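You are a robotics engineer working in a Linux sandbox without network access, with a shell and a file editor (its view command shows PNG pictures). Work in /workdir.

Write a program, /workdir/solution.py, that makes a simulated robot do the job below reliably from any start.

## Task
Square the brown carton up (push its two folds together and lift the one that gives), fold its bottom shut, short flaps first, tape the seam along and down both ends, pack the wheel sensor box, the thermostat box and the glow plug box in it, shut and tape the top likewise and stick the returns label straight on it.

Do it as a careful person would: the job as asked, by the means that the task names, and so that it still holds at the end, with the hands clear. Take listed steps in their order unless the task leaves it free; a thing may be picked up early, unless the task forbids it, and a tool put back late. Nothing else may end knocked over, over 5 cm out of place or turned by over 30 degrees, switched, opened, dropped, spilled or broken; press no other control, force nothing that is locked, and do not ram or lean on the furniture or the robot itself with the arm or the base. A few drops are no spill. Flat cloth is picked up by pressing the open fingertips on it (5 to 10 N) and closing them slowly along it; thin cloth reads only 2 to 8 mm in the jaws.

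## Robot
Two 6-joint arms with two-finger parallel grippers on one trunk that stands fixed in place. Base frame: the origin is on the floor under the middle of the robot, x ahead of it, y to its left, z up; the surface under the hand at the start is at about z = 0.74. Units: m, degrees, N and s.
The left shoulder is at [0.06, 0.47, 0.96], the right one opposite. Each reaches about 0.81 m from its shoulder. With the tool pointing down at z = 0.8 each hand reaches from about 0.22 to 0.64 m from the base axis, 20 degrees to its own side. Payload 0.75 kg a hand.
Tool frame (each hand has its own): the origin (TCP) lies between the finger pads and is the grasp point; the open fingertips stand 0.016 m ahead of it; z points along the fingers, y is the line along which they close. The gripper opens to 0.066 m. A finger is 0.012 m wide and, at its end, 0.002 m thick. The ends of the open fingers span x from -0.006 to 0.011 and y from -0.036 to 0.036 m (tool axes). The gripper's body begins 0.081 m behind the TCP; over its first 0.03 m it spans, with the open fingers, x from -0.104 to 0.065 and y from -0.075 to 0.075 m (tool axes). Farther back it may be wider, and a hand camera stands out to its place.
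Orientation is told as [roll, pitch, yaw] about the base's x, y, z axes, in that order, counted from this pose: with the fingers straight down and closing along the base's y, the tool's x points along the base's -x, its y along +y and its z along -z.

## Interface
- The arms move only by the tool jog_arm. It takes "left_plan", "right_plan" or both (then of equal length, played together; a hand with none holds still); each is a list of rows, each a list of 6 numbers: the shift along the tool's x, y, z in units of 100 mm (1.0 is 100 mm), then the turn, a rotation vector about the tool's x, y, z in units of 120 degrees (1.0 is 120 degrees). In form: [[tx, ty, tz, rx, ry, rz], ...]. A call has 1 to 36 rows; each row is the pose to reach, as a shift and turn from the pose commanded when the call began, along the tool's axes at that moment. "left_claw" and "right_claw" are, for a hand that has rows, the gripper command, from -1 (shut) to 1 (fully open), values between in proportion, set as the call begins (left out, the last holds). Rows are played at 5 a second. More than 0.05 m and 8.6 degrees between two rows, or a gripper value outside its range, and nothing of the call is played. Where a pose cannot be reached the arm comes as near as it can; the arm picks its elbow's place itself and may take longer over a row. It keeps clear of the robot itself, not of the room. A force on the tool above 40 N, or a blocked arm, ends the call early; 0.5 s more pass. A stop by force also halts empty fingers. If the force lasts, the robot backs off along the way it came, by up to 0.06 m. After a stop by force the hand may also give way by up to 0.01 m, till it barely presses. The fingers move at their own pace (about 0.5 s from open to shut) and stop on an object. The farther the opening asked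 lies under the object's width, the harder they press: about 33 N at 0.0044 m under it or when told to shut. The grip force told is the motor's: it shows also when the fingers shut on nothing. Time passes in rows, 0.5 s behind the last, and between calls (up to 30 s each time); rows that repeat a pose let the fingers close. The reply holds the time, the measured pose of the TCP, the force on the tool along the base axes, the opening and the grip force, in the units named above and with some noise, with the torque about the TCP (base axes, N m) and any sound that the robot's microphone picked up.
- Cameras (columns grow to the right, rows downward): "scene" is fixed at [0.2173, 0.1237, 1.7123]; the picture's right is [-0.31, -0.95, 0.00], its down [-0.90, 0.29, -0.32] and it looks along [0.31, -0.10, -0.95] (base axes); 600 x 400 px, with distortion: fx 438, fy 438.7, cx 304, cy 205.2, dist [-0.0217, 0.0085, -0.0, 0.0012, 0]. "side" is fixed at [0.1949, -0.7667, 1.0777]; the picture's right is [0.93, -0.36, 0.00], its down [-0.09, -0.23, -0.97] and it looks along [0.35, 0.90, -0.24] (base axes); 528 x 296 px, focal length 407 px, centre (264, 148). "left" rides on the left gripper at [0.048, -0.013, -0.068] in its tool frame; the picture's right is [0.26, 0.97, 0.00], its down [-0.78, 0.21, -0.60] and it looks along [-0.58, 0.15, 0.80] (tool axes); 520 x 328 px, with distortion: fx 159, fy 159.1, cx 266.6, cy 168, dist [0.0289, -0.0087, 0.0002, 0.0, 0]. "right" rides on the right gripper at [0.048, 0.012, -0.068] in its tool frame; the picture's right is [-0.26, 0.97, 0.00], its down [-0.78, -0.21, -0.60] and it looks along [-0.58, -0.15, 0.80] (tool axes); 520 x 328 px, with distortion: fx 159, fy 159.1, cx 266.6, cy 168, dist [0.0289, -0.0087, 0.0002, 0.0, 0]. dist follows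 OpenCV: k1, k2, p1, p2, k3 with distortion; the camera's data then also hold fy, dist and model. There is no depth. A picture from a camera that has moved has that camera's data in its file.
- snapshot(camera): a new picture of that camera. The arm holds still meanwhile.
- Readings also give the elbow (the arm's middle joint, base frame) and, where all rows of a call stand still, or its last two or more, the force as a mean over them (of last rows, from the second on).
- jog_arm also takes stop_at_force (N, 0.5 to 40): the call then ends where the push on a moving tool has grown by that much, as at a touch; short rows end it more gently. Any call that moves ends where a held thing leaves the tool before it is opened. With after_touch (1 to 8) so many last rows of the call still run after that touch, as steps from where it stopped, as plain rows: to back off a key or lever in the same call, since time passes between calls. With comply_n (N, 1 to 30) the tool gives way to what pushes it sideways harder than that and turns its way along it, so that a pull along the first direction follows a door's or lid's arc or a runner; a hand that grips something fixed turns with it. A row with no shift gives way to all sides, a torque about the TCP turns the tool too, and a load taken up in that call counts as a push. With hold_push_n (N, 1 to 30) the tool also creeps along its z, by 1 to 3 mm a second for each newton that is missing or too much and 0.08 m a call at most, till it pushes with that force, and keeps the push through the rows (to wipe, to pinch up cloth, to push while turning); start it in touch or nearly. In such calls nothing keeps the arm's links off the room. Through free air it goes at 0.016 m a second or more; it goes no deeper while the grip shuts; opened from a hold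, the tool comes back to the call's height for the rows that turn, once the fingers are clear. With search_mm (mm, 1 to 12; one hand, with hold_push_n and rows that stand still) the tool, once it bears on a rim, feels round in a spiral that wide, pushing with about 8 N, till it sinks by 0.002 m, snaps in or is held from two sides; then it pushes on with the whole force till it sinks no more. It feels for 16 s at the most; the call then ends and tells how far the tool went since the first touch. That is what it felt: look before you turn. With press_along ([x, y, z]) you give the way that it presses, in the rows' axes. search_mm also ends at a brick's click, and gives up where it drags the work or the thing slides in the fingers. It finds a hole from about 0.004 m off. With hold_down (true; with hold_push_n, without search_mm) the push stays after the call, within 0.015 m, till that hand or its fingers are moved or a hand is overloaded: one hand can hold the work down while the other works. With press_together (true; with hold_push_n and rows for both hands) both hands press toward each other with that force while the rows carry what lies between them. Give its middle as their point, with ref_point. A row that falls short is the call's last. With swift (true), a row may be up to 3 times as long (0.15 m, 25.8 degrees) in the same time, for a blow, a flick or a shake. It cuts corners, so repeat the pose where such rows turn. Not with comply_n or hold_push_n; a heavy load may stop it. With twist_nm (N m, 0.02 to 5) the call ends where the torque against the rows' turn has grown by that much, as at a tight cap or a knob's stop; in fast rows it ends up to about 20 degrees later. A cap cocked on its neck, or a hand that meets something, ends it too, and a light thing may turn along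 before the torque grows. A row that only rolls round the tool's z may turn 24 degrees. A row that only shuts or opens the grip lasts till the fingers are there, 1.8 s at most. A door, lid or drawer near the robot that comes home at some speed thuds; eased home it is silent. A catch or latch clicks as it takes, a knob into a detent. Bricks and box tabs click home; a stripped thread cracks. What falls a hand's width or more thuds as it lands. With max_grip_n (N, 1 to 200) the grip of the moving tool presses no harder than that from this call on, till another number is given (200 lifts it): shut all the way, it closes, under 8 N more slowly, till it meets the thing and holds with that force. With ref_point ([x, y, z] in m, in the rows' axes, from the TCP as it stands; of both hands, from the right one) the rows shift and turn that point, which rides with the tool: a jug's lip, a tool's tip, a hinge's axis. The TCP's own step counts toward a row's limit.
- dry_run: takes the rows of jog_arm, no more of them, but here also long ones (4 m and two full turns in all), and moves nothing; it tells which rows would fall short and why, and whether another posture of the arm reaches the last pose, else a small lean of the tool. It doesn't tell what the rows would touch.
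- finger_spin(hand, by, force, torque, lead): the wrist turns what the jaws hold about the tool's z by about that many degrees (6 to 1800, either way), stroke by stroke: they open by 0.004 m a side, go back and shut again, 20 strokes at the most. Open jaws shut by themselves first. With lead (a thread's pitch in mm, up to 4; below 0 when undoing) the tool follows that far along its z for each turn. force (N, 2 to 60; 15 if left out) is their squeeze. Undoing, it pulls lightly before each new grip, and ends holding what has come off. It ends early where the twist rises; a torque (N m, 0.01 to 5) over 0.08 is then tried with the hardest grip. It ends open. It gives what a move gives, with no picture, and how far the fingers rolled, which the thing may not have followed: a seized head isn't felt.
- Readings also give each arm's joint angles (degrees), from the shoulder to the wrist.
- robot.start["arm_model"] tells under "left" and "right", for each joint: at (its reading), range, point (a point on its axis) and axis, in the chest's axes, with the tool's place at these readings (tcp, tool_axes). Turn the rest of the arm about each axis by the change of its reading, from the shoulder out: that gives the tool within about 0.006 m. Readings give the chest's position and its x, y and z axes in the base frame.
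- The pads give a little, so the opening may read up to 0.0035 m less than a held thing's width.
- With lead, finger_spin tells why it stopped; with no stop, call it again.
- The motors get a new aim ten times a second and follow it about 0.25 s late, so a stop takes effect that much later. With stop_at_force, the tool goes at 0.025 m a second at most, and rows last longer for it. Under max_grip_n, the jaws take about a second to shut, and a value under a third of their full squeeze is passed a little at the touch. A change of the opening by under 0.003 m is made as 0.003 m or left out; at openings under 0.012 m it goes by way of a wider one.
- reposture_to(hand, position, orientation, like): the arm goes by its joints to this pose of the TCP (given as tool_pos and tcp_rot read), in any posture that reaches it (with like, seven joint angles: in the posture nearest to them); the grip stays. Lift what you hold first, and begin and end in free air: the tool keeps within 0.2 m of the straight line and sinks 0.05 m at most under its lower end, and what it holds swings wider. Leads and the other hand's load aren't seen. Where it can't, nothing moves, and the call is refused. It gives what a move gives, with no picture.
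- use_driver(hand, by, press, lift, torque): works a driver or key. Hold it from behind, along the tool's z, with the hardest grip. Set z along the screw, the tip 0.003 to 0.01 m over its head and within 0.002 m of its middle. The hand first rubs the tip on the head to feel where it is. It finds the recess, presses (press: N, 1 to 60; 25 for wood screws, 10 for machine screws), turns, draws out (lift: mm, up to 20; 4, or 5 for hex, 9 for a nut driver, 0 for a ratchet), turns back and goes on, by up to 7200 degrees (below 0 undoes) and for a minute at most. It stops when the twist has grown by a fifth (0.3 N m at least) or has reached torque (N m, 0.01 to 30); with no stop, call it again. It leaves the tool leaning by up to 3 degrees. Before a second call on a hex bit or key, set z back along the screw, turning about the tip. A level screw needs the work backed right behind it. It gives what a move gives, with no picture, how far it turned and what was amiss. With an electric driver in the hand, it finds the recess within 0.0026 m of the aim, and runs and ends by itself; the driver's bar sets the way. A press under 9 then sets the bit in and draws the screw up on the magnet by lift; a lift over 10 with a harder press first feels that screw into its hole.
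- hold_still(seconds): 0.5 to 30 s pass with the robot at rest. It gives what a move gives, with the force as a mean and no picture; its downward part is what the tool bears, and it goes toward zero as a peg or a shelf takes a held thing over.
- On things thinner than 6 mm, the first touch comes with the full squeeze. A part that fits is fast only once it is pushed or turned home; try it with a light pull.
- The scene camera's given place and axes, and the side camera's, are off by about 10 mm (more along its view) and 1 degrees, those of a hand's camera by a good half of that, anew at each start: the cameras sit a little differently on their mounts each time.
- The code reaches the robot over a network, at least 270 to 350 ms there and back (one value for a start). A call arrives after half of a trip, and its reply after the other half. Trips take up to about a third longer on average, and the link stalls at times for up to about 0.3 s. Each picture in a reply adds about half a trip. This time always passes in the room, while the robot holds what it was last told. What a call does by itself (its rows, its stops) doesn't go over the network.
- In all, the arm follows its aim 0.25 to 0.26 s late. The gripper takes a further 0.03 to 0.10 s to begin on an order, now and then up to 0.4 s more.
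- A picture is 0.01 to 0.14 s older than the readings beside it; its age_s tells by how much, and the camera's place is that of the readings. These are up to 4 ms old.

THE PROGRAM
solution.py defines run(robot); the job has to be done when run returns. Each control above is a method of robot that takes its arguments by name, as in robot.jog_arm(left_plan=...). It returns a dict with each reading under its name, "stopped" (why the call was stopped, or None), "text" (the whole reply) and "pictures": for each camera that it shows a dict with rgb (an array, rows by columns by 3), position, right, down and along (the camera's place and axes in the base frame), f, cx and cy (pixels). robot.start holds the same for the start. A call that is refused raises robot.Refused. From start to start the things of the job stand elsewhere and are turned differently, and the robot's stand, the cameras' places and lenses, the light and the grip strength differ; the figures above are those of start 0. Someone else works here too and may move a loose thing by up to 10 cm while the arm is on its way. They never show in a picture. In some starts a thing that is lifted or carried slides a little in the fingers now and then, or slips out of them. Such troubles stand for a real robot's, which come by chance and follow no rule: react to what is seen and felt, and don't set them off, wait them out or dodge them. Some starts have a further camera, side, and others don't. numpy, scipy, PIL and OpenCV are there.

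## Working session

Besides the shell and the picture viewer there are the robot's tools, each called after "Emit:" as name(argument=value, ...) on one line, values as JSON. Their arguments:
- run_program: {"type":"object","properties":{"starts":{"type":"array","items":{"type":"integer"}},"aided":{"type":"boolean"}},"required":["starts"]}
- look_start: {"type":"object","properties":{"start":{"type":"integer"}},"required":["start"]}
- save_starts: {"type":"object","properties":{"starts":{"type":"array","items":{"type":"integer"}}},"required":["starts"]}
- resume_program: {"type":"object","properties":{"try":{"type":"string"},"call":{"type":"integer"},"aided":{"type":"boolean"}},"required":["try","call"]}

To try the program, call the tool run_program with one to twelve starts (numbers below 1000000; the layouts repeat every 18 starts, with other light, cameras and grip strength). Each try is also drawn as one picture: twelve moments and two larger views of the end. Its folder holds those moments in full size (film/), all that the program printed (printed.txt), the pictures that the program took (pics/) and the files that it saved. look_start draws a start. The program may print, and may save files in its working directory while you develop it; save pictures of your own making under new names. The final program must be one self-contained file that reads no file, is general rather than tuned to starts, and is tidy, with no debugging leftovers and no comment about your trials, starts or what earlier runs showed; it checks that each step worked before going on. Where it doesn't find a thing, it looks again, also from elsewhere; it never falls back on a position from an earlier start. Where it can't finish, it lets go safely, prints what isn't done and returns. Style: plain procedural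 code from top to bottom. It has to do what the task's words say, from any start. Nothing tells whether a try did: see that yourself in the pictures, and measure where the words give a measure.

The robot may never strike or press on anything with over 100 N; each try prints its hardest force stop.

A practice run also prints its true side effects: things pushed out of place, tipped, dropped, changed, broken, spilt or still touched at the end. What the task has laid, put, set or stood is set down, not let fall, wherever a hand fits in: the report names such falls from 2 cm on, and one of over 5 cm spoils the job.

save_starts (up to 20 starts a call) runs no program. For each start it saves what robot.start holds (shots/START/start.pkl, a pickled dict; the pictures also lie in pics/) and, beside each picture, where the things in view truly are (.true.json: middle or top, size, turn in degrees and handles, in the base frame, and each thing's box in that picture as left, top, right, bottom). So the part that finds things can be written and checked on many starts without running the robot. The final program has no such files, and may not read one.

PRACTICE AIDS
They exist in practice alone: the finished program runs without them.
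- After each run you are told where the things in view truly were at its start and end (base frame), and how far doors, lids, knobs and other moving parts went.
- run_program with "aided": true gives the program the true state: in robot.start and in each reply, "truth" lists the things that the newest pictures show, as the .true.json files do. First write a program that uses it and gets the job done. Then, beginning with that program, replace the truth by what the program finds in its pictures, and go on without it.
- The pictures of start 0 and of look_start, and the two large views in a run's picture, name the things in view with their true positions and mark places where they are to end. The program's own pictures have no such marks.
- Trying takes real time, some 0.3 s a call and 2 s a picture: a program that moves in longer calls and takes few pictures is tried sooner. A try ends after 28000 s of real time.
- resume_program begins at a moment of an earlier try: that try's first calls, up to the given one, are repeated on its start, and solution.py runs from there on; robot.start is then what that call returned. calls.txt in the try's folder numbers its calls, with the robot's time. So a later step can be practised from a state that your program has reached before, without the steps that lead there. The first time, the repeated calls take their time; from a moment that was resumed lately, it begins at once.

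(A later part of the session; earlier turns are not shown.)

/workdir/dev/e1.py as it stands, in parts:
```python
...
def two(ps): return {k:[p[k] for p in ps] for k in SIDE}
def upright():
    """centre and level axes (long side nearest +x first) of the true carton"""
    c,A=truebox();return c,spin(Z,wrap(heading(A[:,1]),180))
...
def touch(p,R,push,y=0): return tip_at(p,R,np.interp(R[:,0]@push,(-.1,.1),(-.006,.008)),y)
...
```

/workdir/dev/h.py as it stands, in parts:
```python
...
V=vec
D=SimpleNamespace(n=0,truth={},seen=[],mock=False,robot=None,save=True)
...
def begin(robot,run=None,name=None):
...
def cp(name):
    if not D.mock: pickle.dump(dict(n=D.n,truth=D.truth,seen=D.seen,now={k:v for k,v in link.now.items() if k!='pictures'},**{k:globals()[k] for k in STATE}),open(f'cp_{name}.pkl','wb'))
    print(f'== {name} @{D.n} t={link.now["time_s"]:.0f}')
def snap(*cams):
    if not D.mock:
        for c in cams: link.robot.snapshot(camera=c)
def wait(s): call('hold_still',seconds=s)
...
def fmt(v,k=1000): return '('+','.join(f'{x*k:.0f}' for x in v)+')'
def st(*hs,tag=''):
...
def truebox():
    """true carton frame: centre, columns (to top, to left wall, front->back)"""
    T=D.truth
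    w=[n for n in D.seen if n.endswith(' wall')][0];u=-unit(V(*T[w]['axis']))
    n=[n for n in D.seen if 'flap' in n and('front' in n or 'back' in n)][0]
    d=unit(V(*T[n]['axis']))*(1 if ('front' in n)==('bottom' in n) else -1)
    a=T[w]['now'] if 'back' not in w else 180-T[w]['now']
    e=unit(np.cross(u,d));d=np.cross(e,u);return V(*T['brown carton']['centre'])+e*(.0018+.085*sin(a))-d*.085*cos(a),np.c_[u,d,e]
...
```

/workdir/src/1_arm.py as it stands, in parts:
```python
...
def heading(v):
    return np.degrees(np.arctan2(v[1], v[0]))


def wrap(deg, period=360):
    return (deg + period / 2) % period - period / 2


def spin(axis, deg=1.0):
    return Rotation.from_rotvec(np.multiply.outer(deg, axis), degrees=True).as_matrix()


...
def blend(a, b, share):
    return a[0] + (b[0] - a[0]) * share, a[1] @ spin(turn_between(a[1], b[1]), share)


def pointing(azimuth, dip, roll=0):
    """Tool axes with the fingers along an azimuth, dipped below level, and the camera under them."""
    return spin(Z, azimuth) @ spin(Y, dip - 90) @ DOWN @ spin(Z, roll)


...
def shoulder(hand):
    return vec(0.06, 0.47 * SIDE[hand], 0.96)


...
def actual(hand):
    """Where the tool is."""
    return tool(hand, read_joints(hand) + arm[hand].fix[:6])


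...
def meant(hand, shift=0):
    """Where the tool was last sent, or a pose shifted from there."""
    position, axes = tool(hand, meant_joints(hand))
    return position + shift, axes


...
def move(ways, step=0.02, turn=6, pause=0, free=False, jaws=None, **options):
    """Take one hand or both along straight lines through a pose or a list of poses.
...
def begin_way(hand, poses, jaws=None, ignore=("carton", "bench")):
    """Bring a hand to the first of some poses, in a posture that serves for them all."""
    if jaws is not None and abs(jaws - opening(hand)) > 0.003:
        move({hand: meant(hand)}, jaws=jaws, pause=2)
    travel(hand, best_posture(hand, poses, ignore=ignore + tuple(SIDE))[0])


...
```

View /workdir/v/a.png

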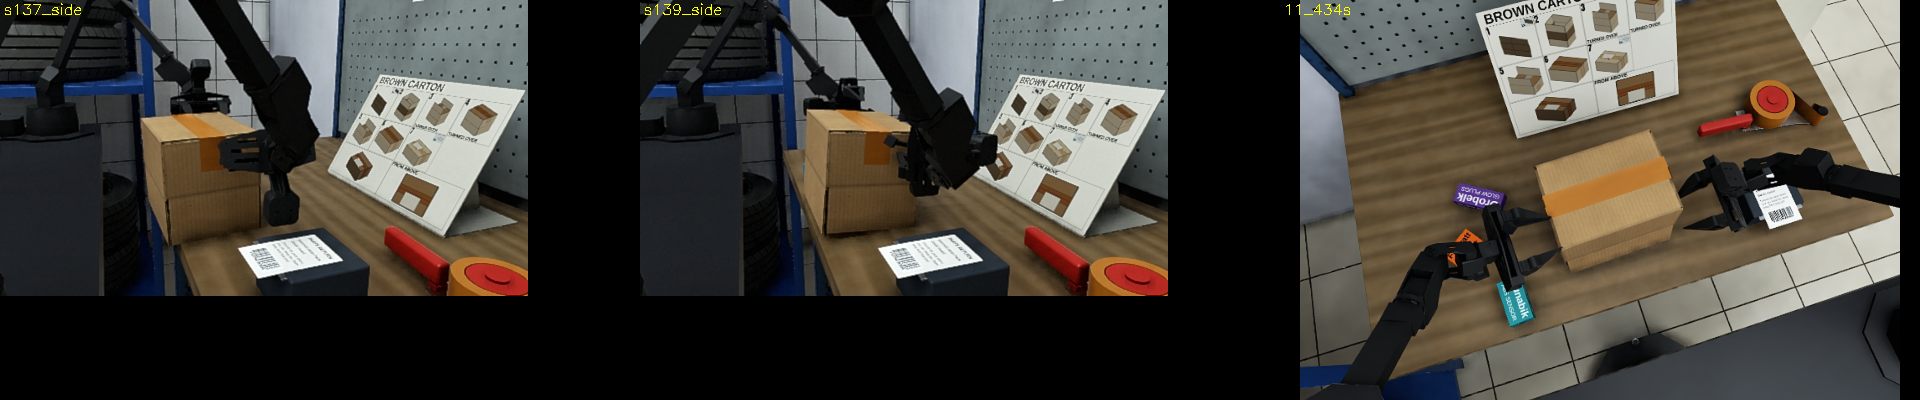

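```bash
cd /workdir && cp solution.py dev/e_gundown.py && cat > solution.py <<'E'
import sys; sys.path.insert(0,'/workdir/dev')
from e1 import *
def squeeze(c,A,dip,into,h=-.022):
    return {k:touch(c+A@V(0,s*(.1235-into),h),A@pointing(-90*s,min(dip,20) if s>0 else dip,90-90*s),-s*A[:,1]) for k,s in SIDE.items()}
def tips():
    snap('scene')
    if D.mock: return
    c,A=truebox();o=f'{D.n} c={fmt(c)} {heading(A[:,1]):.0f} up={fmt(A[:,0],100)}'
    for k in SIDE:
        p,R=actual(k);o+=' '+k[0]+''.join(fmt((p+R@V(0,y,.016)-c)@A) for y in(-.031,.031))+f'e{(p-meant(k)[0])@A[:,1]*1000:.0f}'
    print(o)
def run(robot):
    begin(robot,'039_start0','gundown')
    c,T=upright();A=T@spin(Z,90);h0=heading(A[:,0])
    obstacles['carton']=(c-Z*.04,T,V(.125,.09,.095))
    to=V(.42,0.02,.0);I=.012
    W=[squeeze(c,A,50,-.025),squeeze(c,A,50,I),squeeze(c+Z*.015,A,50,I),squeeze((c+to)/2*V(1,1,0)+Z*.9,spin(Z,h0/2),45,I),squeeze(to+Z*.92,np.eye(3),20,I)]
    W+=[squeeze(to+Z*.92,spin(Y,-t),np.interp(t,(0,30,150,180),(20,0,0,-20)),I) for t in range(10,181,10)]
    for k in SIDE: begin_way(k,two(W)[k],.06)
    move(two(W[:2]),step=.005);tips()
    move(two(W[2:3]),step=.005);tips();wait(3);tips()
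    for i in(3,4):
        for s in(.33,.67,1): move({k:blend(W[i-1][k],W[i][k],s) for k in SIDE},step=.01);tips()
    for i in range(5,14,3): move(two(W[i:i+3]));tips()
E
python dev/mock.py 2>&1 | tail
```

```text
(no output)
```

Emit:
resume_program(try="039_start0", call=130, aided=true)

```text
start 0: the program ran to its end; ended at 447 s after 28 calls; force stops 0; side effects: returns carton right is still touched; returns carton left is still touched; picture: runs/040_start0/film.png
truly, at the start (base frame, m): brown carton middle [0.48, 0.065, 0.742], turned -90.0 degrees; wheel sensor box middle [0.374, 0.247, 0.758], turned -176.0 degrees; brown carton inside top [0.435, 0.065, 0.828], turned -90.0 degrees; thermostat box middle [0.511, 0.342, 0.76], turned -53.0 degrees; glow plug box middle [0.623, 0.282, 0.754], turned 59.0 degrees; returns label middle [0.405, -0.33, 0.815], turned -90.0 degrees; brown carton back bottom flap middle [0.386, -0.105, 0.752], turned to 0.0 degrees (shut 90.0, open 0.0); brown carton right bottom flap middle [0.39, -0.14, 0.745], turned to -0.0 degrees (shut 90.0, open 0.0); brown carton front bottom flap middle [0.386, 0.065, 0.742], turned to 0.0 degrees (shut 90.0, open 0.0); brown carton back wall middle [0.48, -0.105, 0.752], turned to 178.0 degrees (shut 90.0, open 0.0); brown carton left bottom flap middle [0.39, 0.1, 0.749], turned to 0.0 degrees (shut 90.0, open 0.0); brown carton left wall middle [0.48, 0.1, 0.749], turned to 2.0 degrees (shut 90.0, open 0.0); brown carton back top flap middle [0.574, -0.105, 0.752], turned to 0.0 degrees (shut 90.0, open 0.0); brown carton right top flap middle [0.57, -0.14, 0.745], turned to -0.0 degrees (shut 90.0, open 0.0); brown carton front top flap middle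 [0.574, 0.065, 0.742], turned to 0.0 degrees (shut 90.0, open 0.0); brown carton left top flap middle [0.57, 0.1, 0.749], turned to 0.0 degrees (shut 90.0, open 0.0)
truly, at the end (base frame, m): brown carton middle [0.315, 0.02, 0.892], turned -89.0 degrees; wheel sensor box middle [0.373, 0.264, 0.758], turned -176.0 degrees; brown carton inside top [0.407, 0.021, 0.927], turned -89.0 degrees; thermostat box middle [0.511, 0.342, 0.76], turned -53.0 degrees; glow plug box middle [0.623, 0.288, 0.754], turned 59.0 degrees; returns label middle [0.405, -0.33, 0.815], turned -90.0 degrees; brown carton left wall middle [0.401, 0.142, 0.883], turned to 89.3 degrees (shut 90.0, open 0.0); brown carton right wall middle [0.403, -0.102, 0.883], turned to 89.3 degrees (shut 90.0, open 0.0); brown carton left bottom flap middle [0.405, 0.099, 0.927], turned to 93.3 degrees (shut 90.0, open 0.0); brown carton right bottom flap middle [0.408, -0.059, 0.927], turned to 93.1 degrees (shut 90.0, open 0.0); brown carton back bottom flap middle [0.451, 0.019, 0.928], turned to 90.4 degrees (shut 90.0, open 0.0); brown carton left top flap middle [0.39, 0.141, 0.793], turned to 1.2 degrees (shut 90.0, open 0.0); brown carton right top flap middle [0.392, -0.102, 0.793], turned to -0.1 degrees (shut 90.0, open 0.0); brown carton back wall middle [0.488, 0.02, 0.873], turned to 90.7 degrees (shut 90.0, open 0.0); brown carton front bottom flap middle [0.364, 0.021, 0.938], turned to 90.3 degrees (shut 90.0, open 0.0); brown carton front top flap middle [0.304, 0.02, 0.799], turned to -1.3 degrees (shut 90.0, open 0.0)
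truly, parts that move: brown carton back bottom flap turns from 90 (shut) to 0 (open) degrees: 0 at the start, 0 to 90.4 on the way, 90.4 at the end; brown carton right bottom flap turns from 90 (shut) to 0 (open) degrees: -0 at the start, -0 to 93.5 on the way, 93.1 at the end; brown carton front bottom flap turns from 90 (shut) to 0 (open) degrees: 0 at the start, 0 to 90.4 on the way, 90.3 at the end; brown carton back wall turns from 90 (shut) to 0 (open) degrees: 178 at the start, 90.7 to 178 on the way, 90.7 at the end; brown carton left bottom flap turns from 90 (shut) to 0 (open) degrees: 0 at the start, 0 to 93.5 on the way, 93.3 at the end; brown carton left wall turns from 90 (shut) to 0 (open) degrees: 2 at the start, 2 to 89.3 on the way, 89.3 at the end; brown carton back top flap turns from 90 (shut) to 0 (open) degrees: 0 at the start, 0 to 0 on the way, 0 at the end; brown carton right top flap turns from 90 (shut) to 0 (open) degrees: -0 at the start, -0.1 to -0 on the way, -0.1 at the end
136 c=(436,-68,876) 128 up=(-0,-0,-100) l(36,123,-35)(36,123,27)e6 r(30,-131,-32)(30,-132,30)e-17
138 c=(437,-69,876) 128 up=(-0,-0,-100) l(20,123,-35)(20,123,27)e4 r(15,-131,-32)(14,-132,30)e-19
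140 c=(437,-69,876) 128 up=(-0,-0,-100) l(20,123,-35)(20,122,27)e4 r(14,-131,-33)(14,-132,29)e-18
142 c=(420,-67,876) 122 up=(-0,-0,-100) l(15,122,-14)(15,122,48)e3 r(13,-132,-13)(13,-133,49)e-23
144 c=(403,-58,876) 116 up=(-0,-0,-100) l(11,122,2)(11,122,64)e3 r(11,-132,4)(11,-133,66)e-24
146 c=(387,-42,876) 110 up=(-0,-0,-100) l(9,122,15)(9,122,77)e4 r(10,-132,17)(10,-134,79)e-20
148 c=(377,-24,876) 103 up=(-0,-0,-100) l(4,123,23)(4,123,85)e7 r(6,-131,24)(5,-132,86)e-21
150 c=(364,-6,877) 100 up=(2,-1,-100) l(-4,123,39)(-3,119,101)e7 r(1,-130,32)(1,-135,94)e-21
152 c=(356,16,875) 93 up=(3,-0,-100) l(-12,125,44)(-10,122,106)e10 r(-9,-128,39)(-7,-132,101)e-16
154 c=(366,18,875) 91 up=(3,-0,-100) l(-9,125,47)(-37,125,102)e13 r(-5,-125,47)(-34,-128,102)e-16
156 c=(385,20,874) 91 up=(1,-0,-100) l(-9,124,49)(-62,124,81)e13 r(-8,-127,49)(-61,-129,82)e-16
158 c=(401,20,882) 91 up=(-11,-0,-99) l(-10,125,50)(-71,124,43)e13 r(-14,-126,52)(-75,-126,46)e-15
```

```bash
cd /workdir && python - <<'E'
s=open('solution.py').read()
i=s.index("    move(two(W[:2]),step=.005);tips()")
s=s[:i]+'''    for jaws,I,h in((.06,.022,-.022),(0,.016,-.022),(.06,.016,.02)):
        print(jaws,I,h)
        if not D.mock: c,T=upright();A=T@spin(Z,90)
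        move(two([squeeze(c,A,50,-.015,h)]),jaws=jaws,pause=3,free=True)
        move(two([squeeze(c,A,50,I,h)]),step=.005);tips();st(*SIDE)
        move(two([squeeze(c+Z*.03,A,50,I,h)]),step=.015);tips();wait(3);tips();st(*SIDE)
        move(two([squeeze(c,A,50,I,h),squeeze(c,A,50,-.015,h)]),step=.01,free=True);snap('scene')
'''
open('solution.py','w').write(s)
E
python dev/mock.py 2>&1 | tail
```

```text
0.06 0.022 -0.022
0 0.016 -0.022
0.06 0.016 0.02
```

Emit:
resume_program(try="039_start0", call=130, aided=true)

```text
start 0: the program ran to its end; ended at 459 s after 31 calls; force stops 0; side effects: returns carton front bottom is still touched; picture: runs/041_start0/film.png
truly, at the start (base frame, m): brown carton middle [0.48, 0.065, 0.742], turned -90.0 degrees; wheel sensor box middle [0.374, 0.247, 0.758], turned -176.0 degrees; brown carton inside top [0.435, 0.065, 0.828], turned -90.0 degrees; thermostat box middle [0.511, 0.342, 0.76], turned -53.0 degrees; glow plug box middle [0.623, 0.282, 0.754], turned 59.0 degrees; returns label middle [0.405, -0.33, 0.815], turned -90.0 degrees; brown carton back bottom flap middle [0.386, -0.105, 0.752], turned to 0.0 degrees (shut 90.0, open 0.0); brown carton right bottom flap middle [0.39, -0.14, 0.745], turned to -0.0 degrees (shut 90.0, open 0.0); brown carton front bottom flap middle [0.386, 0.065, 0.742], turned to 0.0 degrees (shut 90.0, open 0.0); brown carton back wall middle [0.48, -0.105, 0.752], turned to 178.0 degrees (shut 90.0, open 0.0); brown carton left bottom flap middle [0.39, 0.1, 0.749], turned to 0.0 degrees (shut 90.0, open 0.0); brown carton left wall middle [0.48, 0.1, 0.749], turned to 2.0 degrees (shut 90.0, open 0.0); brown carton back top flap middle [0.574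, -0.105, 0.752], turned to 0.0 degrees (shut 90.0, open 0.0); brown carton right top flap middle [0.57, -0.14, 0.745], turned to -0.0 degrees (shut 90.0, open 0.0); brown carton front top flap middle [0.574, 0.065, 0.742], turned to 0.0 degrees (shut 90.0, open 0.0); brown carton left top flap middle [0.57, 0.1, 0.749], turned to 0.0 degrees (shut 90.0, open 0.0)
truly, at the end (base frame, m): brown carton middle [0.383, -0.132, 0.883], turned -51.0 degrees; wheel sensor box middle [0.373, 0.264, 0.758], turned -176.0 degrees; brown carton inside top [0.452, -0.079, 0.927], turned -51.0 degrees; thermostat box middle [0.511, 0.342, 0.76], turned -53.0 degrees; glow plug box middle [0.623, 0.288, 0.754], turned 59.0 degrees; returns label middle [0.405, -0.33, 0.815], turned -90.0 degrees; brown carton left wall middle [0.374, 0.016, 0.89], turned to 89.3 degrees (shut 90.0, open 0.0); brown carton right bottom flap middle [0.503, -0.14, 0.923], turned to 93.2 degrees (shut 90.0, open 0.0); brown carton right wall middle [0.528, -0.172, 0.876], turned to 89.3 degrees (shut 90.0, open 0.0); brown carton left bottom flap middle [0.402, -0.019, 0.931], turned to 93.3 degrees (shut 90.0, open 0.0); brown carton left top flap middle [0.371, 0.02, 0.8], turned to 1.3 degrees (shut 90.0, open 0.0); brown carton back bottom flap middle [0.487, -0.053, 0.933], turned to 90.4 degrees (shut 90.0, open 0.0); brown carton front bottom flap middle [0.418, -0.107, 0.933], turned to 90.3 degrees (shut 90.0, open 0.0); brown carton right top flap middle [0.525, -0.168, 0.786], turned to 0.0 degrees (shut 90.0, open 0.0); brown carton back wall middle [0.519, -0.023, 0.883], turned to 90.7 degrees (shut 90.0, open 0.0); brown carton front top flap middle [0.378, -0.129, 0.789], turned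 to -2.4 degrees (shut 90.0, open 0.0)
truly, parts that move: brown carton back bottom flap turns from 90 (shut) to 0 (open) degrees: 0 at the start, 0 to 90.4 on the way, 90.4 at the end; brown carton right bottom flap turns from 90 (shut) to 0 (open) degrees: -0 at the start, -0 to 93.5 on the way, 93.2 at the end; brown carton front bottom flap turns from 90 (shut) to 0 (open) degrees: 0 at the start, 0 to 90.4 on the way, 90.3 at the end; brown carton back wall turns from 90 (shut) to 0 (open) degrees: 178 at the start, 90.7 to 178 on the way, 90.7 at the end; brown carton left bottom flap turns from 90 (shut) to 0 (open) degrees: 0 at the start, 0 to 93.5 on the way, 93.3 at the end; brown carton left wall turns from 90 (shut) to 0 (open) degrees: 2 at the start, 2 to 89.3 on the way, 89.3 at the end; brown carton back top flap turns from 90 (shut) to 0 (open) degrees: 0 at the start, 0 to 0.9 on the way, 0.9 at the end; brown carton right top flap turns from 90 (shut) to 0 (open) degrees: -0 at the start, -0 to -0 on the way, 0 at the end
0.06 0.022 -0.022
137 c=(440,-73,878) 128 up=(1,-1,-100) l(41,123,-34)(40,123,28)e9 r(33,-131,-31)(32,-133,31)e-34
[137] l:e=(-7,6,-12) F=(-15,23,2) o=58.9 r:e=(20,-28,-1) F=(25,-10,-1) o=59.7 C=(371,-126,878) y-52 t90 w=89 b:94/93/90/90 t:1/0/1/?
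139 c=(441,-74,880) 128 up=(2,-3,-100) l(9,123,-35)(9,123,27)e8 r(7,-131,-32)(5,-133,30)e-35
141 c=(441,-74,880) 128 up=(2,-3,-100) l(9,123,-34)(9,123,28)e8 r(7,-131,-32)(5,-133,30)e-35
[141] l:e=(-6,4,-11) F=(-9,10,-6) o=58.9 r:e=(20,-29,0) F=(13,-15,-3) o=59.7 C=(372,-127,880) y-52 t90 w=89 b:94/93/90/90 t:1/0/1/?
0 0.016 -0.022
146 c=(439,-72,876) 130 up=(-0,-0,-100) l(36,123,-30)(36,121,32)e7 r(29,-130,-35)(29,-134,27)e-23
[146] l:e=(-6,4,-8) F=(-13,18,3) o=0.0 r:e=(13,-20,-2) F=(23,-6,-2) o=0.0 C=(372,-127,876) y-50 t90 w=89 b:93/93/90/90 t:1/0/?/1
148 c=(440,-75,876) 129 up=(-0,-0,-100) l(5,123,-28)(5,123,34)e5 r(-1,-130,-33)(-1,-133,29)e-25
150 c=(440,-75,876) 129 up=(-0,-0,-100) l(4,123,-28)(4,123,34)e5 r(-1,-130,-33)(-1,-133,29)e-25
[150] l:e=(-3,4,-6) F=(-6,6,-6) o=0.0 r:e=(13,-22,-2) F=(9,-11,-4) o=0.0 C=(372,-129,876) y-51 t90 w=89 b:93/93/90/90 t:1/0/?/1
0.06 0.016 0.02
155 c=(440,-74,876) 129 up=(-0,-0,-100) l(-4,123,-34)(-4,123,28)e6 r(-11,-131,-34)(-11,-132,28)e-24
[155] l:e=(-5,4,-10) F=(-15,18,3) o=60.3 r:e=(12,-21,-4) F=(24,-6,-1) o=60.3 C=(372,-128,876) y-51 t90 w=89 b:93/93/90/90 t:1/0/1/?
157 c=(442,-75,876) 129 up=(-0,-0,-100) l(-39,123,-32)(-39,123,30)e5 r(-46,-124,-34)(-47,-125,28)e-19
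159 c=(442,-75,876) 129 up=(-0,-0,-100) l(-40,122,-32)(-40,122,30)e4 r(-48,-122,-34)(-49,-123,28)e-17
[159] l:e=(-3,3,-4) F=(-6,7,-6) o=60.3 r:e=(9,-14,4) F=(6,-7,-3) o=60.3 C=(374,-129,876) y-51 t90 w=89 b:93/93/90/90 t:1/0/1/?
```

```bash
cd /workdir && cat > dev/end.py <<'E'
import cv2,sys,glob,numpy as np
o=[]
for r in sys.argv[1:]:
    a=cv2.imread(glob.glob(f'/workdir/runs/{r}*/film.png')[0]);o.append(a[600:])
cv2.imwrite('/workdir/v/a.png',np.vstack(o))
E
python dev/end.py 041
```

```text
(no output)
```

View /workdir/v/a.png

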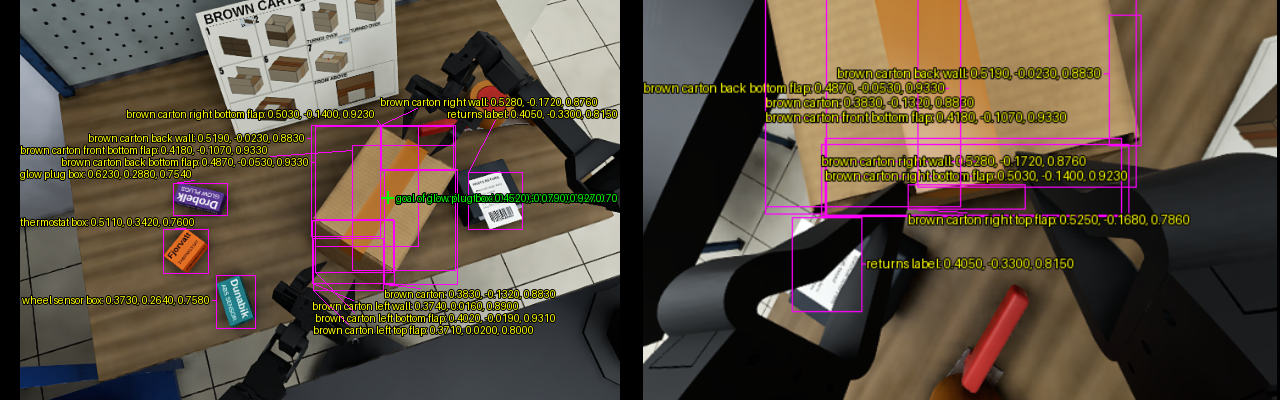

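```bash
cd /workdir && tail -n 12 runs/025_start0/printed.txt | cut -c1-220; grep -n "def " -A4 runs/025_start0/solution.py | head -30; tail -12 runs/025_start0/solution.py
```

```text
[39]30 l:e=(1,-0,-0) F=(-6,4,1) o=0.0 C=(404,123,742) y-73 t0 w=36 b:1/1/?/0 t:0/-0/1/-1
[40] C=(404,123,742) y-73 t0 w=36 b:1/1/?/0 t:0/-0/1/-1
[41]60 l:e=(2,0,1) F=(-4,4,-0) o=0.0 C=(404,123,742) y-73 t0 w=36 b:1/1/?/0 t:0/-0/1/-1
[42] C=(404,123,742) y-73 t0 w=36 b:1/1/0/0 t:0/-0/?/-1
[43]90 l:e=(0,0,0) F=(-5,5,1) o=0.0 C=(404,124,742) y-73 t0 w=34 b:1/1/?/0 t:0/-0/1/-1
[44] C=(404,125,742) y-73 t0 w=33 b:1/1/0/0 t:0/-0/?/-1
[45]105 l:e=(1,-1,1) F=(-3,2,2) o=0.0 C=(404,127,742) y-73 t0 w=28 b:1/1/?/0 t:0/-0/1/-1
[46] C=(404,128,742) y-73 t0 w=27 b:1/1/0/0 t:0/-0/?/-1
[47]120 l:e=(1,-0,1) F=(0,-1,3) o=0.0 C=(404,128,742) y-73 t0 w=22 b:1/1/0/0 t:0/-0/?/-1
[48] C=(404,128,742) y-73 t0 w=25 b:1/1/0/0 t:0/-0/?/-1
[49]135 l:e=(1,0,-0) F=(1,-1,2) o=0.0 C=(404,128,742) y-73 t0 w=18 b:1/1/0/0 t:0/-0/?/-1
[50] C=(404,128,742) y-73 t0 w=24 b:1/1/0/0 t:0/-0/?/-1
3:def sq(c,A,turn,gap,tilt):
4-    return {k:tip_at(c+A[:,1]*s*(.1237+gap),A@spin(Y,turn)@pointing(-90*s,tilt),np.clip(-tilt*.002,-.006,.006)) for k,s in SIDE.items()}
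5:def two(ps): return {k:[p[k] for p in ps] for k in SIDE}
6:def run(robot):
7-    begin(robot);scene0();square0();cp('square')
8-    c,A=(V(.492,.089,.828),np.eye(3)) if D.mock else truebox()
9-    obstacles['carton']=(c,A,V(.137,.125,.09))
10-    c2=V(.45,-.01,.92);A2=np.eye(3)
--
22:    def fl(a,off=0):
23-        o={}
24-        for k,s in SIDE.items():
25-            d=A[:,1]*s;R=pointing(heading(-d),np.interp(a,(0,135),(50,60)));f=Z*cos(a)-d*sin(a);n=d*cos(a)+Z*sin(a)
26-            o[k]=tip_at(c+Z*.0465+d*.119+f*.06+n*(.005+off),R)
        o={}
        for k,s in SIDE.items():
            d=A[:,1]*s;R=pointing(heading(-d),np.interp(a,(0,135),(50,60)));f=Z*cos(a)-d*sin(a);n=d*cos(a)+Z*sin(a)
            o[k]=tip_at(c+Z*.0465+d*.119+f*.06+n*(.005+off),R)
        return o
    for k in SIDE: begin_way(k,two([fl(0,.025),fl(60),fl(135)])[k],0)
    last=0
    for a in(30,60,90,105,120,135):
        move(two([fl(t) for t in np.arange(last,a+1,5)]));st('left',tag=a)
        last=max(0,a-70)
        move(two([fl(t) for t in np.arange(a,last-1,-10)]));st()
    snap('side')
```

```bash
cd /workdir && cp solution.py dev/e_squeeze.py && cat > solution.py <<'E'
import sys; sys.path.insert(0,'/workdir/dev')
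from e1 import *
def run(robot):
    begin(robot,'039_start0','gundown')
    c,T=upright();obstacles['carton']=(c-Z*.04,T,V(.125,.09,.095));k='left'
    for name,P in(('bench',V(.5,.15,.739)),('top',c+T@V(-.04,.05,.0535))):
        az=heading(P-shoulder(k));t=spin(Z,az)[:,1]
        for dip,roll,jaws,opt in((90,0,0,{}),(90,0,.03,{}),(75,0,0,{}),(105,0,0,{}),(90,0,0,dict(hold_push_n=8))):
            R=pointing(az,dip,roll);w=lambda d,z:touch(P+t*d+Z*z,R,-Z)
            begin_way(k,[w(0,.03),w(0,0)],jaws)
            z=-.002 if opt else -.008
            move({k:w(0,z)},step=.005);o=f'{name} {dip} {jaws} {opt}'
            for d in(.02,-.02):
                move({k:w(d,z)},step=.005,**opt);e=actual(k)[0]-meant(k)[0];F=V(*link.now[k+'_contact_force']);snap('scene')
                o+=f' | e={e@t*1000:.1f},{e[2]*1000:.1f} F={F@t:.1f},{F[2]:.1f} C={fmt(D.truth["brown carton"]["centre"])}'
            print(o);move({k:w(0,.03)},free=True)
E
python dev/mock.py 2>&1 | tail -12 | cut -c1-150
```

```text
  File "/workdir/dev/mock.py", line 49, in <module>
    runpy.run_path(sys.argv[1] if len(sys.argv)>1 else '/workdir/solution.py')['run'](Mock())
    ~~~~~~~~~~~~~~~~~~~~~~~~~~~~~~~~~~~~~~~~~~~~~~~~~~~~~~~~~~~~~~~~~~~~~~~~~~~~~~~~~^^^^^^^^
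  File "/workdir/solution.py", line 10, in run
    begin_way(k,[w(0,.03),w(0,0)],jaws)
    ~~~~~~~~~^^^^^^^^^^^^^^^^^^^^^^^^^^
  File "/workdir/src/1_arm.py", line 342, in begin_way
    travel(hand, best_posture(hand, poses, ignore=ignore + tuple(SIDE))[0])
    ~~~~~~^^^^^^^^^^^^^^^^^^^^^^^^^^^^^^^^^^^^^^^^^^^^^^^^^^^^^^^^^^^^^^^^^
  File "/workdir/src/1_arm.py", line 330, in travel
    raise Trouble(f"a pose is out of the {hand} hand's reach")
h.Trouble: a pose is out of the left hand's reach
```

Emit:
resume_program(try="039_start0", call=130, aided=true)

```text
start 0: the program crashed; ended at 444 s after 24 calls; force stops 0; side effects: none; picture: runs/042_start0/film.png
truly, at the start (base frame, m): brown carton middle [0.48, 0.065, 0.742], turned -90.0 degrees; wheel sensor box middle [0.374, 0.247, 0.758], turned -176.0 degrees; brown carton inside top [0.435, 0.065, 0.828], turned -90.0 degrees; thermostat box middle [0.511, 0.342, 0.76], turned -53.0 degrees; glow plug box middle [0.623, 0.282, 0.754], turned 59.0 degrees; returns label middle [0.405, -0.33, 0.815], turned -90.0 degrees; brown carton back bottom flap middle [0.386, -0.105, 0.752], turned to 0.0 degrees (shut 90.0, open 0.0); brown carton right bottom flap middle [0.39, -0.14, 0.745], turned to -0.0 degrees (shut 90.0, open 0.0); brown carton front bottom flap middle [0.386, 0.065, 0.742], turned to 0.0 degrees (shut 90.0, open 0.0); brown carton back wall middle [0.48, -0.105, 0.752], turned to 178.0 degrees (shut 90.0, open 0.0); brown carton left bottom flap middle [0.39, 0.1, 0.749], turned to 0.0 degrees (shut 90.0, open 0.0); brown carton left wall middle [0.48, 0.1, 0.749], turned to 2.0 degrees (shut 90.0, open 0.0); brown carton back top flap middle [0.574, -0.105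, 0.752], turned to 0.0 degrees (shut 90.0, open 0.0); brown carton right top flap middle [0.57, -0.14, 0.745], turned to -0.0 degrees (shut 90.0, open 0.0); brown carton front top flap middle [0.574, 0.065, 0.742], turned to 0.0 degrees (shut 90.0, open 0.0); brown carton left top flap middle [0.57, 0.1, 0.749], turned to 0.0 degrees (shut 90.0, open 0.0)
truly, at the end (base frame, m): brown carton middle [0.365, -0.119, 0.876], turned -51.0 degrees; wheel sensor box middle [0.373, 0.264, 0.758], turned -176.0 degrees; brown carton inside top [0.433, -0.065, 0.921], turned -51.0 degrees; thermostat box middle [0.511, 0.342, 0.76], turned -53.0 degrees; glow plug box middle [0.623, 0.288, 0.754], turned 59.0 degrees; returns label middle [0.405, -0.33, 0.815], turned -90.0 degrees; red tape gun middle [0.637, -0.405, 0.769], turned -93.0 degrees; brown carton back top flap middle [0.502, -0.013, 0.783], turned to 0.9 degrees (shut 90.0, open 0.0); brown carton back wall middle [0.502, -0.012, 0.876], turned to 90.7 degrees (shut 90.0, open 0.0); brown carton left top flap middle [0.359, 0.029, 0.787], turned to 1.3 degrees (shut 90.0, open 0.0); brown carton left wall middle [0.358, 0.03, 0.876], turned to 89.3 degrees (shut 90.0, open 0.0); label feeder middle [0.431, -0.33, 0.777], turned -90.0 degrees; brown carton right wall middle [0.51, -0.161, 0.876], turned to 89.3 degrees (shut 90.0, open 0.0); brown carton left bottom flap middle [0.384, -0.004, 0.921], turned to 93.5 degrees (shut 90.0, open 0.0); brown carton right top flap middle [0.51, -0.161, 0.787], turned to 0.0 degrees (shut 90.0, open 0.0); brown carton back bottom flap middle [0.469, -0.039, 0.927], turned to 90.4 degrees (shut 90.0, open 0.0)
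truly, parts that move: brown carton back bottom flap turns from 90 (shut) to 0 (open) degrees: 0 at the start, 0 to 90.4 on the way, 90.4 at the end; brown carton right bottom flap turns from 90 (shut) to 0 (open) degrees: -0 at the start, -0 to 93.5 on the way, 93.5 at the end; brown carton front bottom flap turns from 90 (shut) to 0 (open) degrees: 0 at the start, 0 to 90.4 on the way, 90.4 at the end; brown carton back wall turns from 90 (shut) to 0 (open) degrees: 178 at the start, 90.7 to 178 on the way, 90.7 at the end; brown carton left bottom flap turns from 90 (shut) to 0 (open) degrees: 0 at the start, 0 to 93.5 on the way, 93.5 at the end; brown carton left wall turns from 90 (shut) to 0 (open) degrees: 2 at the start, 2 to 89.3 on the way, 89.3 at the end; brown carton back top flap turns from 90 (shut) to 0 (open) degrees: 0 at the start, 0 to 0.9 on the way, 0.9 at the end; brown carton right top flap turns from 90 (shut) to 0 (open) degrees: -0 at the start, -0 to -0 on the way, 0 at the end
bench 90 0 {} | e=-11.6,4.9 F=-6.6,7.6 C=(365,-119,876) | e=18.7,4.9 F=8.6,8.2 C=(365,-119,876)
bench 90 0.03 {} | e=-13.0,4.6 F=-4.9,7.5 C=(365,-119,876) | e=21.3,5.2 F=10.3,12.7 C=(365,-119,876)
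bench 75 0 {} | e=-16.0,5.0 F=-7.1,11.3 C=(365,-119,876) | e=6.6,5.4 F=2.9,7.2 C=(365,-119,876)
Traceback (most recent call last):
  File "solution.py", line 10, in run
    begin_way(k,[w(0,.03),w(0,0)],jaws)
    ~~~~~~~~~^^^^^^^^^^^^^^^^^^^^^^^^^^
  File "/workdir/src/1_arm.py", line 342, in begin_way
    travel(hand, best_posture(hand, poses, ignore=ignore + tuple(SIDE))[0])
    ~~~~~~^^^^^^^^^^^^^^^^^^^^^^^^^^^^^^^^^^^^^^^^^^^^^^^^^^^^^^^^^^^^^^^^^
  File "/workdir/src/1_arm.py", line 330, in travel
    raise Trouble(f"a pose is out of the {hand} hand's reach")
h.Trouble: a pose is out of the left hand's reach
```

```bash
cd /workdir && sed -i "s/for name,P in(('bench',V(.5,.15,.739)),('top',c+T@V(-.04,.05,.0535))):/for name,P in(('top',c+T@V(-.07,.05,.0535)),):/; s/for dip,roll,jaws,opt in.*/for dip,roll,jaws,opt in((80,0,0,{}),(65,0,0,{}),(80,0,0,dict(hold_push_n=6))):/" solution.py && python dev/mock.py 2>&1 | tail -5 | cut -c1-150
```

```text
top 80 0 {} | e=0.0,1.7 F=0.0,0.0 C=(365,-119,876) | e=-0.0,1.7 F=0.0,0.0 C=(365,-119,876)
top 65 0 {} | e=-0.0,-1.0 F=0.0,0.0 C=(365,-119,876) | e=-0.0,-1.0 F=0.0,0.0 C=(365,-119,876)
top 80 0 {'hold_push_n': 6} | e=0.0,1.8 F=0.0,0.0 C=(365,-119,876) | e=-0.0,1.8 F=0.0,0.0 C=(365,-119,876)
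```

Emit:
resume_program(try="039_start0", call=130, aided=true)

```text
start 0: the program ran to its end; ended at 442 s after 22 calls; force stops 0; side effects: none; picture: runs/043_start0/film.png
truly, at the start (base frame, m): brown carton middle [0.48, 0.065, 0.742], turned -90.0 degrees; wheel sensor box middle [0.374, 0.247, 0.758], turned -176.0 degrees; brown carton inside top [0.435, 0.065, 0.828], turned -90.0 degrees; thermostat box middle [0.511, 0.342, 0.76], turned -53.0 degrees; glow plug box middle [0.623, 0.282, 0.754], turned 59.0 degrees; returns label middle [0.405, -0.33, 0.815], turned -90.0 degrees; brown carton back bottom flap middle [0.386, -0.105, 0.752], turned to 0.0 degrees (shut 90.0, open 0.0); brown carton right bottom flap middle [0.39, -0.14, 0.745], turned to -0.0 degrees (shut 90.0, open 0.0); brown carton front bottom flap middle [0.386, 0.065, 0.742], turned to 0.0 degrees (shut 90.0, open 0.0); brown carton back wall middle [0.48, -0.105, 0.752], turned to 178.0 degrees (shut 90.0, open 0.0); brown carton left bottom flap middle [0.39, 0.1, 0.749], turned to 0.0 degrees (shut 90.0, open 0.0); brown carton left wall middle [0.48, 0.1, 0.749], turned to 2.0 degrees (shut 90.0, open 0.0); brown carton back top flap middle [0.574, -0.105, 0.752], turned to 0.0 degrees (shut 90.0, open 0.0); brown carton right top flap middle [0.57, -0.14, 0.745], turned to -0.0 degrees (shut 90.0, open 0.0); brown carton front top flap middle [0.574, 0.065, 0.742], turned to 0.0 degrees (shut 90.0, open 0.0); brown carton left top flap middle [0.57, 0.1, 0.749], turned to 0.0 degrees (shut 90.0, open 0.0)
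truly, at the end (base frame, m): brown carton middle [0.353, -0.142, 0.876], turned -50.0 degrees; wheel sensor box middle [0.373, 0.264, 0.758], turned -176.0 degrees; brown carton inside top [0.42, -0.085, 0.921], turned -50.0 degrees; thermostat box middle [0.511, 0.342, 0.76], turned -53.0 degrees; glow plug box middle [0.623, 0.288, 0.754], turned 59.0 degrees; returns label middle [0.405, -0.33, 0.815], turned -90.0 degrees; brown carton back bottom flap middle [0.454, -0.059, 0.927], turned to 90.4 degrees (shut 90.0, open 0.0); brown carton left bottom flap middle [0.369, -0.026, 0.921], turned to 93.3 degrees (shut 90.0, open 0.0); brown carton back wall middle [0.487, -0.031, 0.876], turned to 90.7 degrees (shut 90.0, open 0.0); red tape gun middle [0.637, -0.405, 0.769], turned -93.0 degrees; brown carton left wall middle [0.342, 0.007, 0.876], turned to 89.3 degrees (shut 90.0, open 0.0); brown carton front bottom flap middle [0.386, -0.114, 0.927], turned to 90.3 degrees (shut 90.0, open 0.0); brown carton right bottom flap middle [0.471, -0.146, 0.921], turned to 93.3 degrees (shut 90.0, open 0.0); brown carton back top flap middle [0.488, -0.03, 0.783], turned to -1.2 degrees (shut 90.0, open 0.0); brown carton left top flap middle [0.342, 0.006, 0.787], turned to 1.3 degrees (shut 90.0, open 0.0); label feeder middle [0.431, -0.33, 0.777], turned -90.0 degrees
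truly, parts that move: brown carton back bottom flap turns from 90 (shut) to 0 (open) degrees: 0 at the start, 0 to 90.4 on the way, 90.4 at the end; brown carton right bottom flap turns from 90 (shut) to 0 (open) degrees: -0 at the start, -0 to 93.5 on the way, 93.3 at the end; brown carton front bottom flap turns from 90 (shut) to 0 (open) degrees: 0 at the start, 0 to 90.4 on the way, 90.3 at the end; brown carton back wall turns from 90 (shut) to 0 (open) degrees: 178 at the start, 90.7 to 178 on the way, 90.7 at the end; brown carton left bottom flap turns from 90 (shut) to 0 (open) degrees: 0 at the start, 0 to 93.5 on the way, 93.3 at the end; brown carton left wall turns from 90 (shut) to 0 (open) degrees: 2 at the start, 2 to 89.3 on the way, 89.3 at the end; brown carton back top flap turns from 90 (shut) to 0 (open) degrees: 0 at the start, -3.8 to 7.7 on the way, -1.2 at the end; brown carton right top flap turns from 90 (shut) to 0 (open) degrees: -0 at the start, -0 to -0 on the way, 0 at the end
top 80 0 {} | e=2.8,7.7 F=-1.1,-1.8 C=(369,-116,876) | e=3.1,7.4 F=1.7,-3.2 C=(369,-116,876)
top 65 0 {} | e=-3.1,5.9 F=-2.0,6.6 C=(382,-107,883) | e=4.7,5.5 F=2.0,3.3 C=(360,-127,876)
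top 80 0 {'hold_push_n': 6} | e=-3.5,-1.4 F=-2.1,0.9 C=(369,-121,878) | e=6.7,-1.3 F=3.7,7.1 C=(352,-143,876)
```

```bash
cd /workdir && python - <<'E'
s=open('dev/e_squeeze.py').read()
i=s.index("    for jaws,I,h in")
s=s[:i].replace("I=.012","I=.003").replace("(c,A,50,","(c,A,40,").replace("c+Z*.015,A,50","c,A,40").replace("Z*.9,spin(Z,h0/2),45","Z*.876,spin(Z,h0/2),30").replace("to+Z*.92,np.eye(3),20","to+Z*.876,np.eye(3),20").replace("V(.42,0.02,.0)","V(.4,0.02,.0)")+'''    move(two(W[:2]),step=.005);move(two(W[2:5]),step=.01);tips()
    move(two([squeeze(to+Z*.876,np.eye(3),20,-.025)]),free=True);snap('scene');cp('straight')
    c,A=to+Z*.876,np.eye(3)
    for dip,I,opt in((0,.02,{}),(0,.002,dict(hold_push_n=12,press_together=True))):
        print(dip,I,opt)
        if not D.mock: c,T=upright();A=spin(Z,wrap(heading(T[:,1]),180))
        move(two([squeeze(c,A,dip,-.015,0)]),free=True)
        move(two([squeeze(c,A,dip,I,0)]),step=.005);tips()
        if opt: move(two([squeeze(c,A,dip,I,0)]),pause=10,**opt);tips();st(*SIDE)
        move(two([squeeze(c+Z*.03,A,dip,I,0)]),step=.005,**opt);tips();wait(3);tips();st(*SIDE)
        if not opt: move(two([squeeze(c,A,dip,I,0),squeeze(c,A,dip,-.015,0)]),step=.01,free=True);snap('scene')
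    snap('side','left','right')
'''
open('solution.py','w').write(s)
E
python dev/mock.py 2>&1 | tail
```

```text
    ~~~~~~~~~~~~~~~~~~~~~~~~~~~~~~~~~~~~~~~~~~~~~~~~~~~~~~~~~~~~~~~~~~~~~~~~~~~~~~~~~^^^^^^^^
  File "/workdir/solution.py", line 19, in run
    for k in SIDE: begin_way(k,two(W)[k],.06)
                   ~~~~~~~~~^^^^^^^^^^^^^^^^^
  File "/workdir/src/1_arm.py", line 342, in begin_way
    travel(hand, best_posture(hand, poses, ignore=ignore + tuple(SIDE))[0])
    ~~~~~~^^^^^^^^^^^^^^^^^^^^^^^^^^^^^^^^^^^^^^^^^^^^^^^^^^^^^^^^^^^^^^^^^
  File "/workdir/src/1_arm.py", line 330, in travel
    raise Trouble(f"a pose is out of the {hand} hand's reach")
h.Trouble: a pose is out of the right hand's reach
```

```bash
cd /workdir && sed -i 's/(c,A,40,/(c,A,47,/g' solution.py && python dev/mock.py 2>&1 | tail -4
```

```text
MOCK [30] feeder right -0.001
0 0.002 {'hold_push_n': 12, 'press_together': True}
MOCK [26] feeder right -0.009
MOCK [27] feeder right -0.005
```

```bash
cd /workdir && sed -i 's/,I,0)/,I,.016)/g; s/-.015,0)/-.015,.016)/g; s/c+Z\*.03/c+Z*.02/' solution.py && python dev/mock.py 2>&1 | tail -4
```

```text
MOCK [30] feeder right -0.001
0 0.002 {'hold_push_n': 12, 'press_together': True}
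MOCK [26] feeder right -0.009
MOCK [27] feeder right -0.005
```

```bash
cd /workdir && sed -i 's/V(.4,0.02,.0)/V(.4,0.045,.0)/' solution.py && python dev/mock.py 2>&1 | tail -4
```

```text
== straight @137 t=22
0 0.02 {}
MOCK [26] feeder right -0.01
0 0.002 {'hold_push_n': 12, 'press_together': True}
```

```bash
cd /workdir && sed -n 26p solution.py; python dev/mock.py 2>&1 | head -3; grep -n "def move" -A14 src/1_arm.py | grep -n free; python - <<'E'
import sys; sys.path.insert(0,'/workdir/dev')
from e1 import *
print(pickle.load(open('runs/039_start0/cp_gundown.pkl','rb'))['obstacles']['feeder'])
E
```

```text
        move(two([squeeze(c,A,dip,-.015,.016)]),free=True)
MOCK [20] feeder right -0.003
MOCK [21] feeder right -0.003
== straight @137 t=22
1:230:def move(ways, step=0.02, turn=6, pause=0, free=False, jaws=None, **options):
4:233-    With free, the hands are known to end in free air. jaws is the opening to set.
(array([ 0.42 , -0.33 ,  0.778]), array([[1., 0., 0.],
       [0., 1., 0.],
       [0., 0., 1.]]), array([0.072, 0.06 , 0.038]))
```

```bash
cd /workdir && sed -i 's/np.eye(3),20,-.025)/np.eye(3),20,-.012,0)/' solution.py && python dev/mock.py 2>&1 | tail -5
```

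```text
MOCK [20] feeder right -0.003
== straight @137 t=22
0 0.02 {}
0 0.002 {'hold_push_n': 12, 'press_together': True}
```

Emit:
resume_program(try="039_start0", call=130, aided=true)

```text
start 0: the program crashed; ended at 428 s after 11 calls; force stops 1, the hardest at 46 N; side effects: returns carton right is still touched; returns carton left is still touched; picture: runs/044_start0/film.png
truly, at the start (base frame, m): brown carton middle [0.48, 0.065, 0.742], turned -90.0 degrees; wheel sensor box middle [0.374, 0.247, 0.758], turned -176.0 degrees; brown carton inside top [0.435, 0.065, 0.828], turned -90.0 degrees; thermostat box middle [0.511, 0.342, 0.76], turned -53.0 degrees; glow plug box middle [0.623, 0.282, 0.754], turned 59.0 degrees; returns label middle [0.405, -0.33, 0.815], turned -90.0 degrees; brown carton back bottom flap middle [0.386, -0.105, 0.752], turned to 0.0 degrees (shut 90.0, open 0.0); brown carton right bottom flap middle [0.39, -0.14, 0.745], turned to -0.0 degrees (shut 90.0, open 0.0); brown carton front bottom flap middle [0.386, 0.065, 0.742], turned to 0.0 degrees (shut 90.0, open 0.0); brown carton back wall middle [0.48, -0.105, 0.752], turned to 178.0 degrees (shut 90.0, open 0.0); brown carton left bottom flap middle [0.39, 0.1, 0.749], turned to 0.0 degrees (shut 90.0, open 0.0); brown carton left wall middle [0.48, 0.1, 0.749], turned to 2.0 degrees (shut 90.0, open 0.0); brown carton back top flap middle [0.574, -0.105, 0.752], turned to 0.0 degrees (shut 90.0, open 0.0); brown carton right top flap middle [0.57, -0.14, 0.745], turned to -0.0 degrees (shut 90.0, open 0.0); brown carton front top flap middle [0.574, 0.065, 0.742], turned to 0.0 degrees (shut 90.0, open 0.0); brown carton left top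 flap middle [0.57, 0.1, 0.749], turned to 0.0 degrees (shut 90.0, open 0.0)
truly, at the end (base frame, m): brown carton middle [0.277, 0.042, 0.872], turned -88.0 degrees; wheel sensor box middle [0.373, 0.264, 0.758], turned -176.0 degrees; brown carton inside top [0.363, 0.046, 0.919], turned -88.0 degrees; thermostat box middle [0.511, 0.342, 0.76], turned -53.0 degrees; glow plug box middle [0.623, 0.288, 0.754], turned 59.0 degrees; returns label middle [0.405, -0.33, 0.815], turned -90.0 degrees; brown carton right wall middle [0.369, -0.077, 0.874], turned to 89.3 degrees (shut 90.0, open 0.0); brown carton left wall middle [0.359, 0.166, 0.874], turned to 89.3 degrees (shut 90.0, open 0.0); brown carton left bottom flap middle [0.359, 0.123, 0.918], turned to 93.4 degrees (shut 90.0, open 0.0); brown carton right bottom flap middle [0.367, -0.034, 0.919], turned to 93.2 degrees (shut 90.0, open 0.0); brown carton right top flap middle [0.371, -0.077, 0.785], turned to 0.3 degrees (shut 90.0, open 0.0); brown carton left top flap middle [0.361, 0.166, 0.784], turned to 0.9 degrees (shut 90.0, open 0.0); brown carton front bottom flap middle [0.319, 0.044, 0.924], turned to 90.3 degrees (shut 90.0, open 0.0); brown carton back bottom flap middle [0.406, 0.046, 0.926], turned to 90.4 degrees (shut 90.0, open 0.0); brown carton back wall middle [0.451, 0.048, 0.877], turned to 90.7 degrees (shut 90.0, open 0.0); brown carton front top flap middle [0.281, 0.042, 0.778], turned to 1.4 degrees (shut 90.0, open 0.0)
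truly, parts that move: brown carton back bottom flap turns from 90 (shut) to 0 (open) degrees: 0 at the start, 0 to 90.4 on the way, 90.4 at the end; brown carton right bottom flap turns from 90 (shut) to 0 (open) degrees: -0 at the start, -0 to 93.5 on the way, 93.2 at the end; brown carton front bottom flap turns from 90 (shut) to 0 (open) degrees: 0 at the start, 0 to 90.4 on the way, 90.3 at the end; brown carton back wall turns from 90 (shut) to 0 (open) degrees: 178 at the start, 90.7 to 178 on the way, 90.7 at the end; brown carton left bottom flap turns from 90 (shut) to 0 (open) degrees: 0 at the start, 0 to 93.5 on the way, 93.4 at the end; brown carton left wall turns from 90 (shut) to 0 (open) degrees: 2 at the start, 2 to 89.3 on the way, 89.3 at the end; brown carton back top flap turns from 90 (shut) to 0 (open) degrees: 0 at the start, 0 to 0.9 on the way, 0.9 at the end; brown carton right top flap turns from 90 (shut) to 0 (open) degrees: -0 at the start, -0 to 0.3 on the way, 0.3 at the end
137 c=(351,46,875) 91 up=(3,-0,-100) l(29,125,19)(31,124,81)e3 r(24,-129,22)(25,-130,84)e-4
== straight @139 t=423
0 0.02 {}
[141] ['stopped in row 8 (right hand): the force on the tool passed its limit at 46 N (the readings are from after the stop); the commanded pose is now the measured one']
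Traceback (most recent call last):
  File "solution.py", line 27, in run
    move(two([squeeze(c,A,dip,I,.016)]),step=.005);tips()
    ~~~~^^^^^^^^^^^^^^^^^^^^^^^^^^^^^^^^^^^^^^^^^^
  File "/workdir/src/1_arm.py", line 244, in move
    follow({hand: path[1:] + path[-1:] * pause for hand, path in paths.items()}, **options)
    ~~~~~~^^^^^^^^^^^^^^^^^^^^^^^^^^^^^^^^^^^^^^^^^^^^^^^^^^^^^^^^^^^^^^^^^^^^^^^^^^^^^^^^^
  File "/workdir/src/1_arm.py", line 221, in follow
    raise Trouble(reply["stopped"] or "a move fell short")
h.Trouble: stopped in row 8 (right hand): the force on the tool passed its limit at 46 N (the readings are from after the stop); the commanded pose is now the measured one
```

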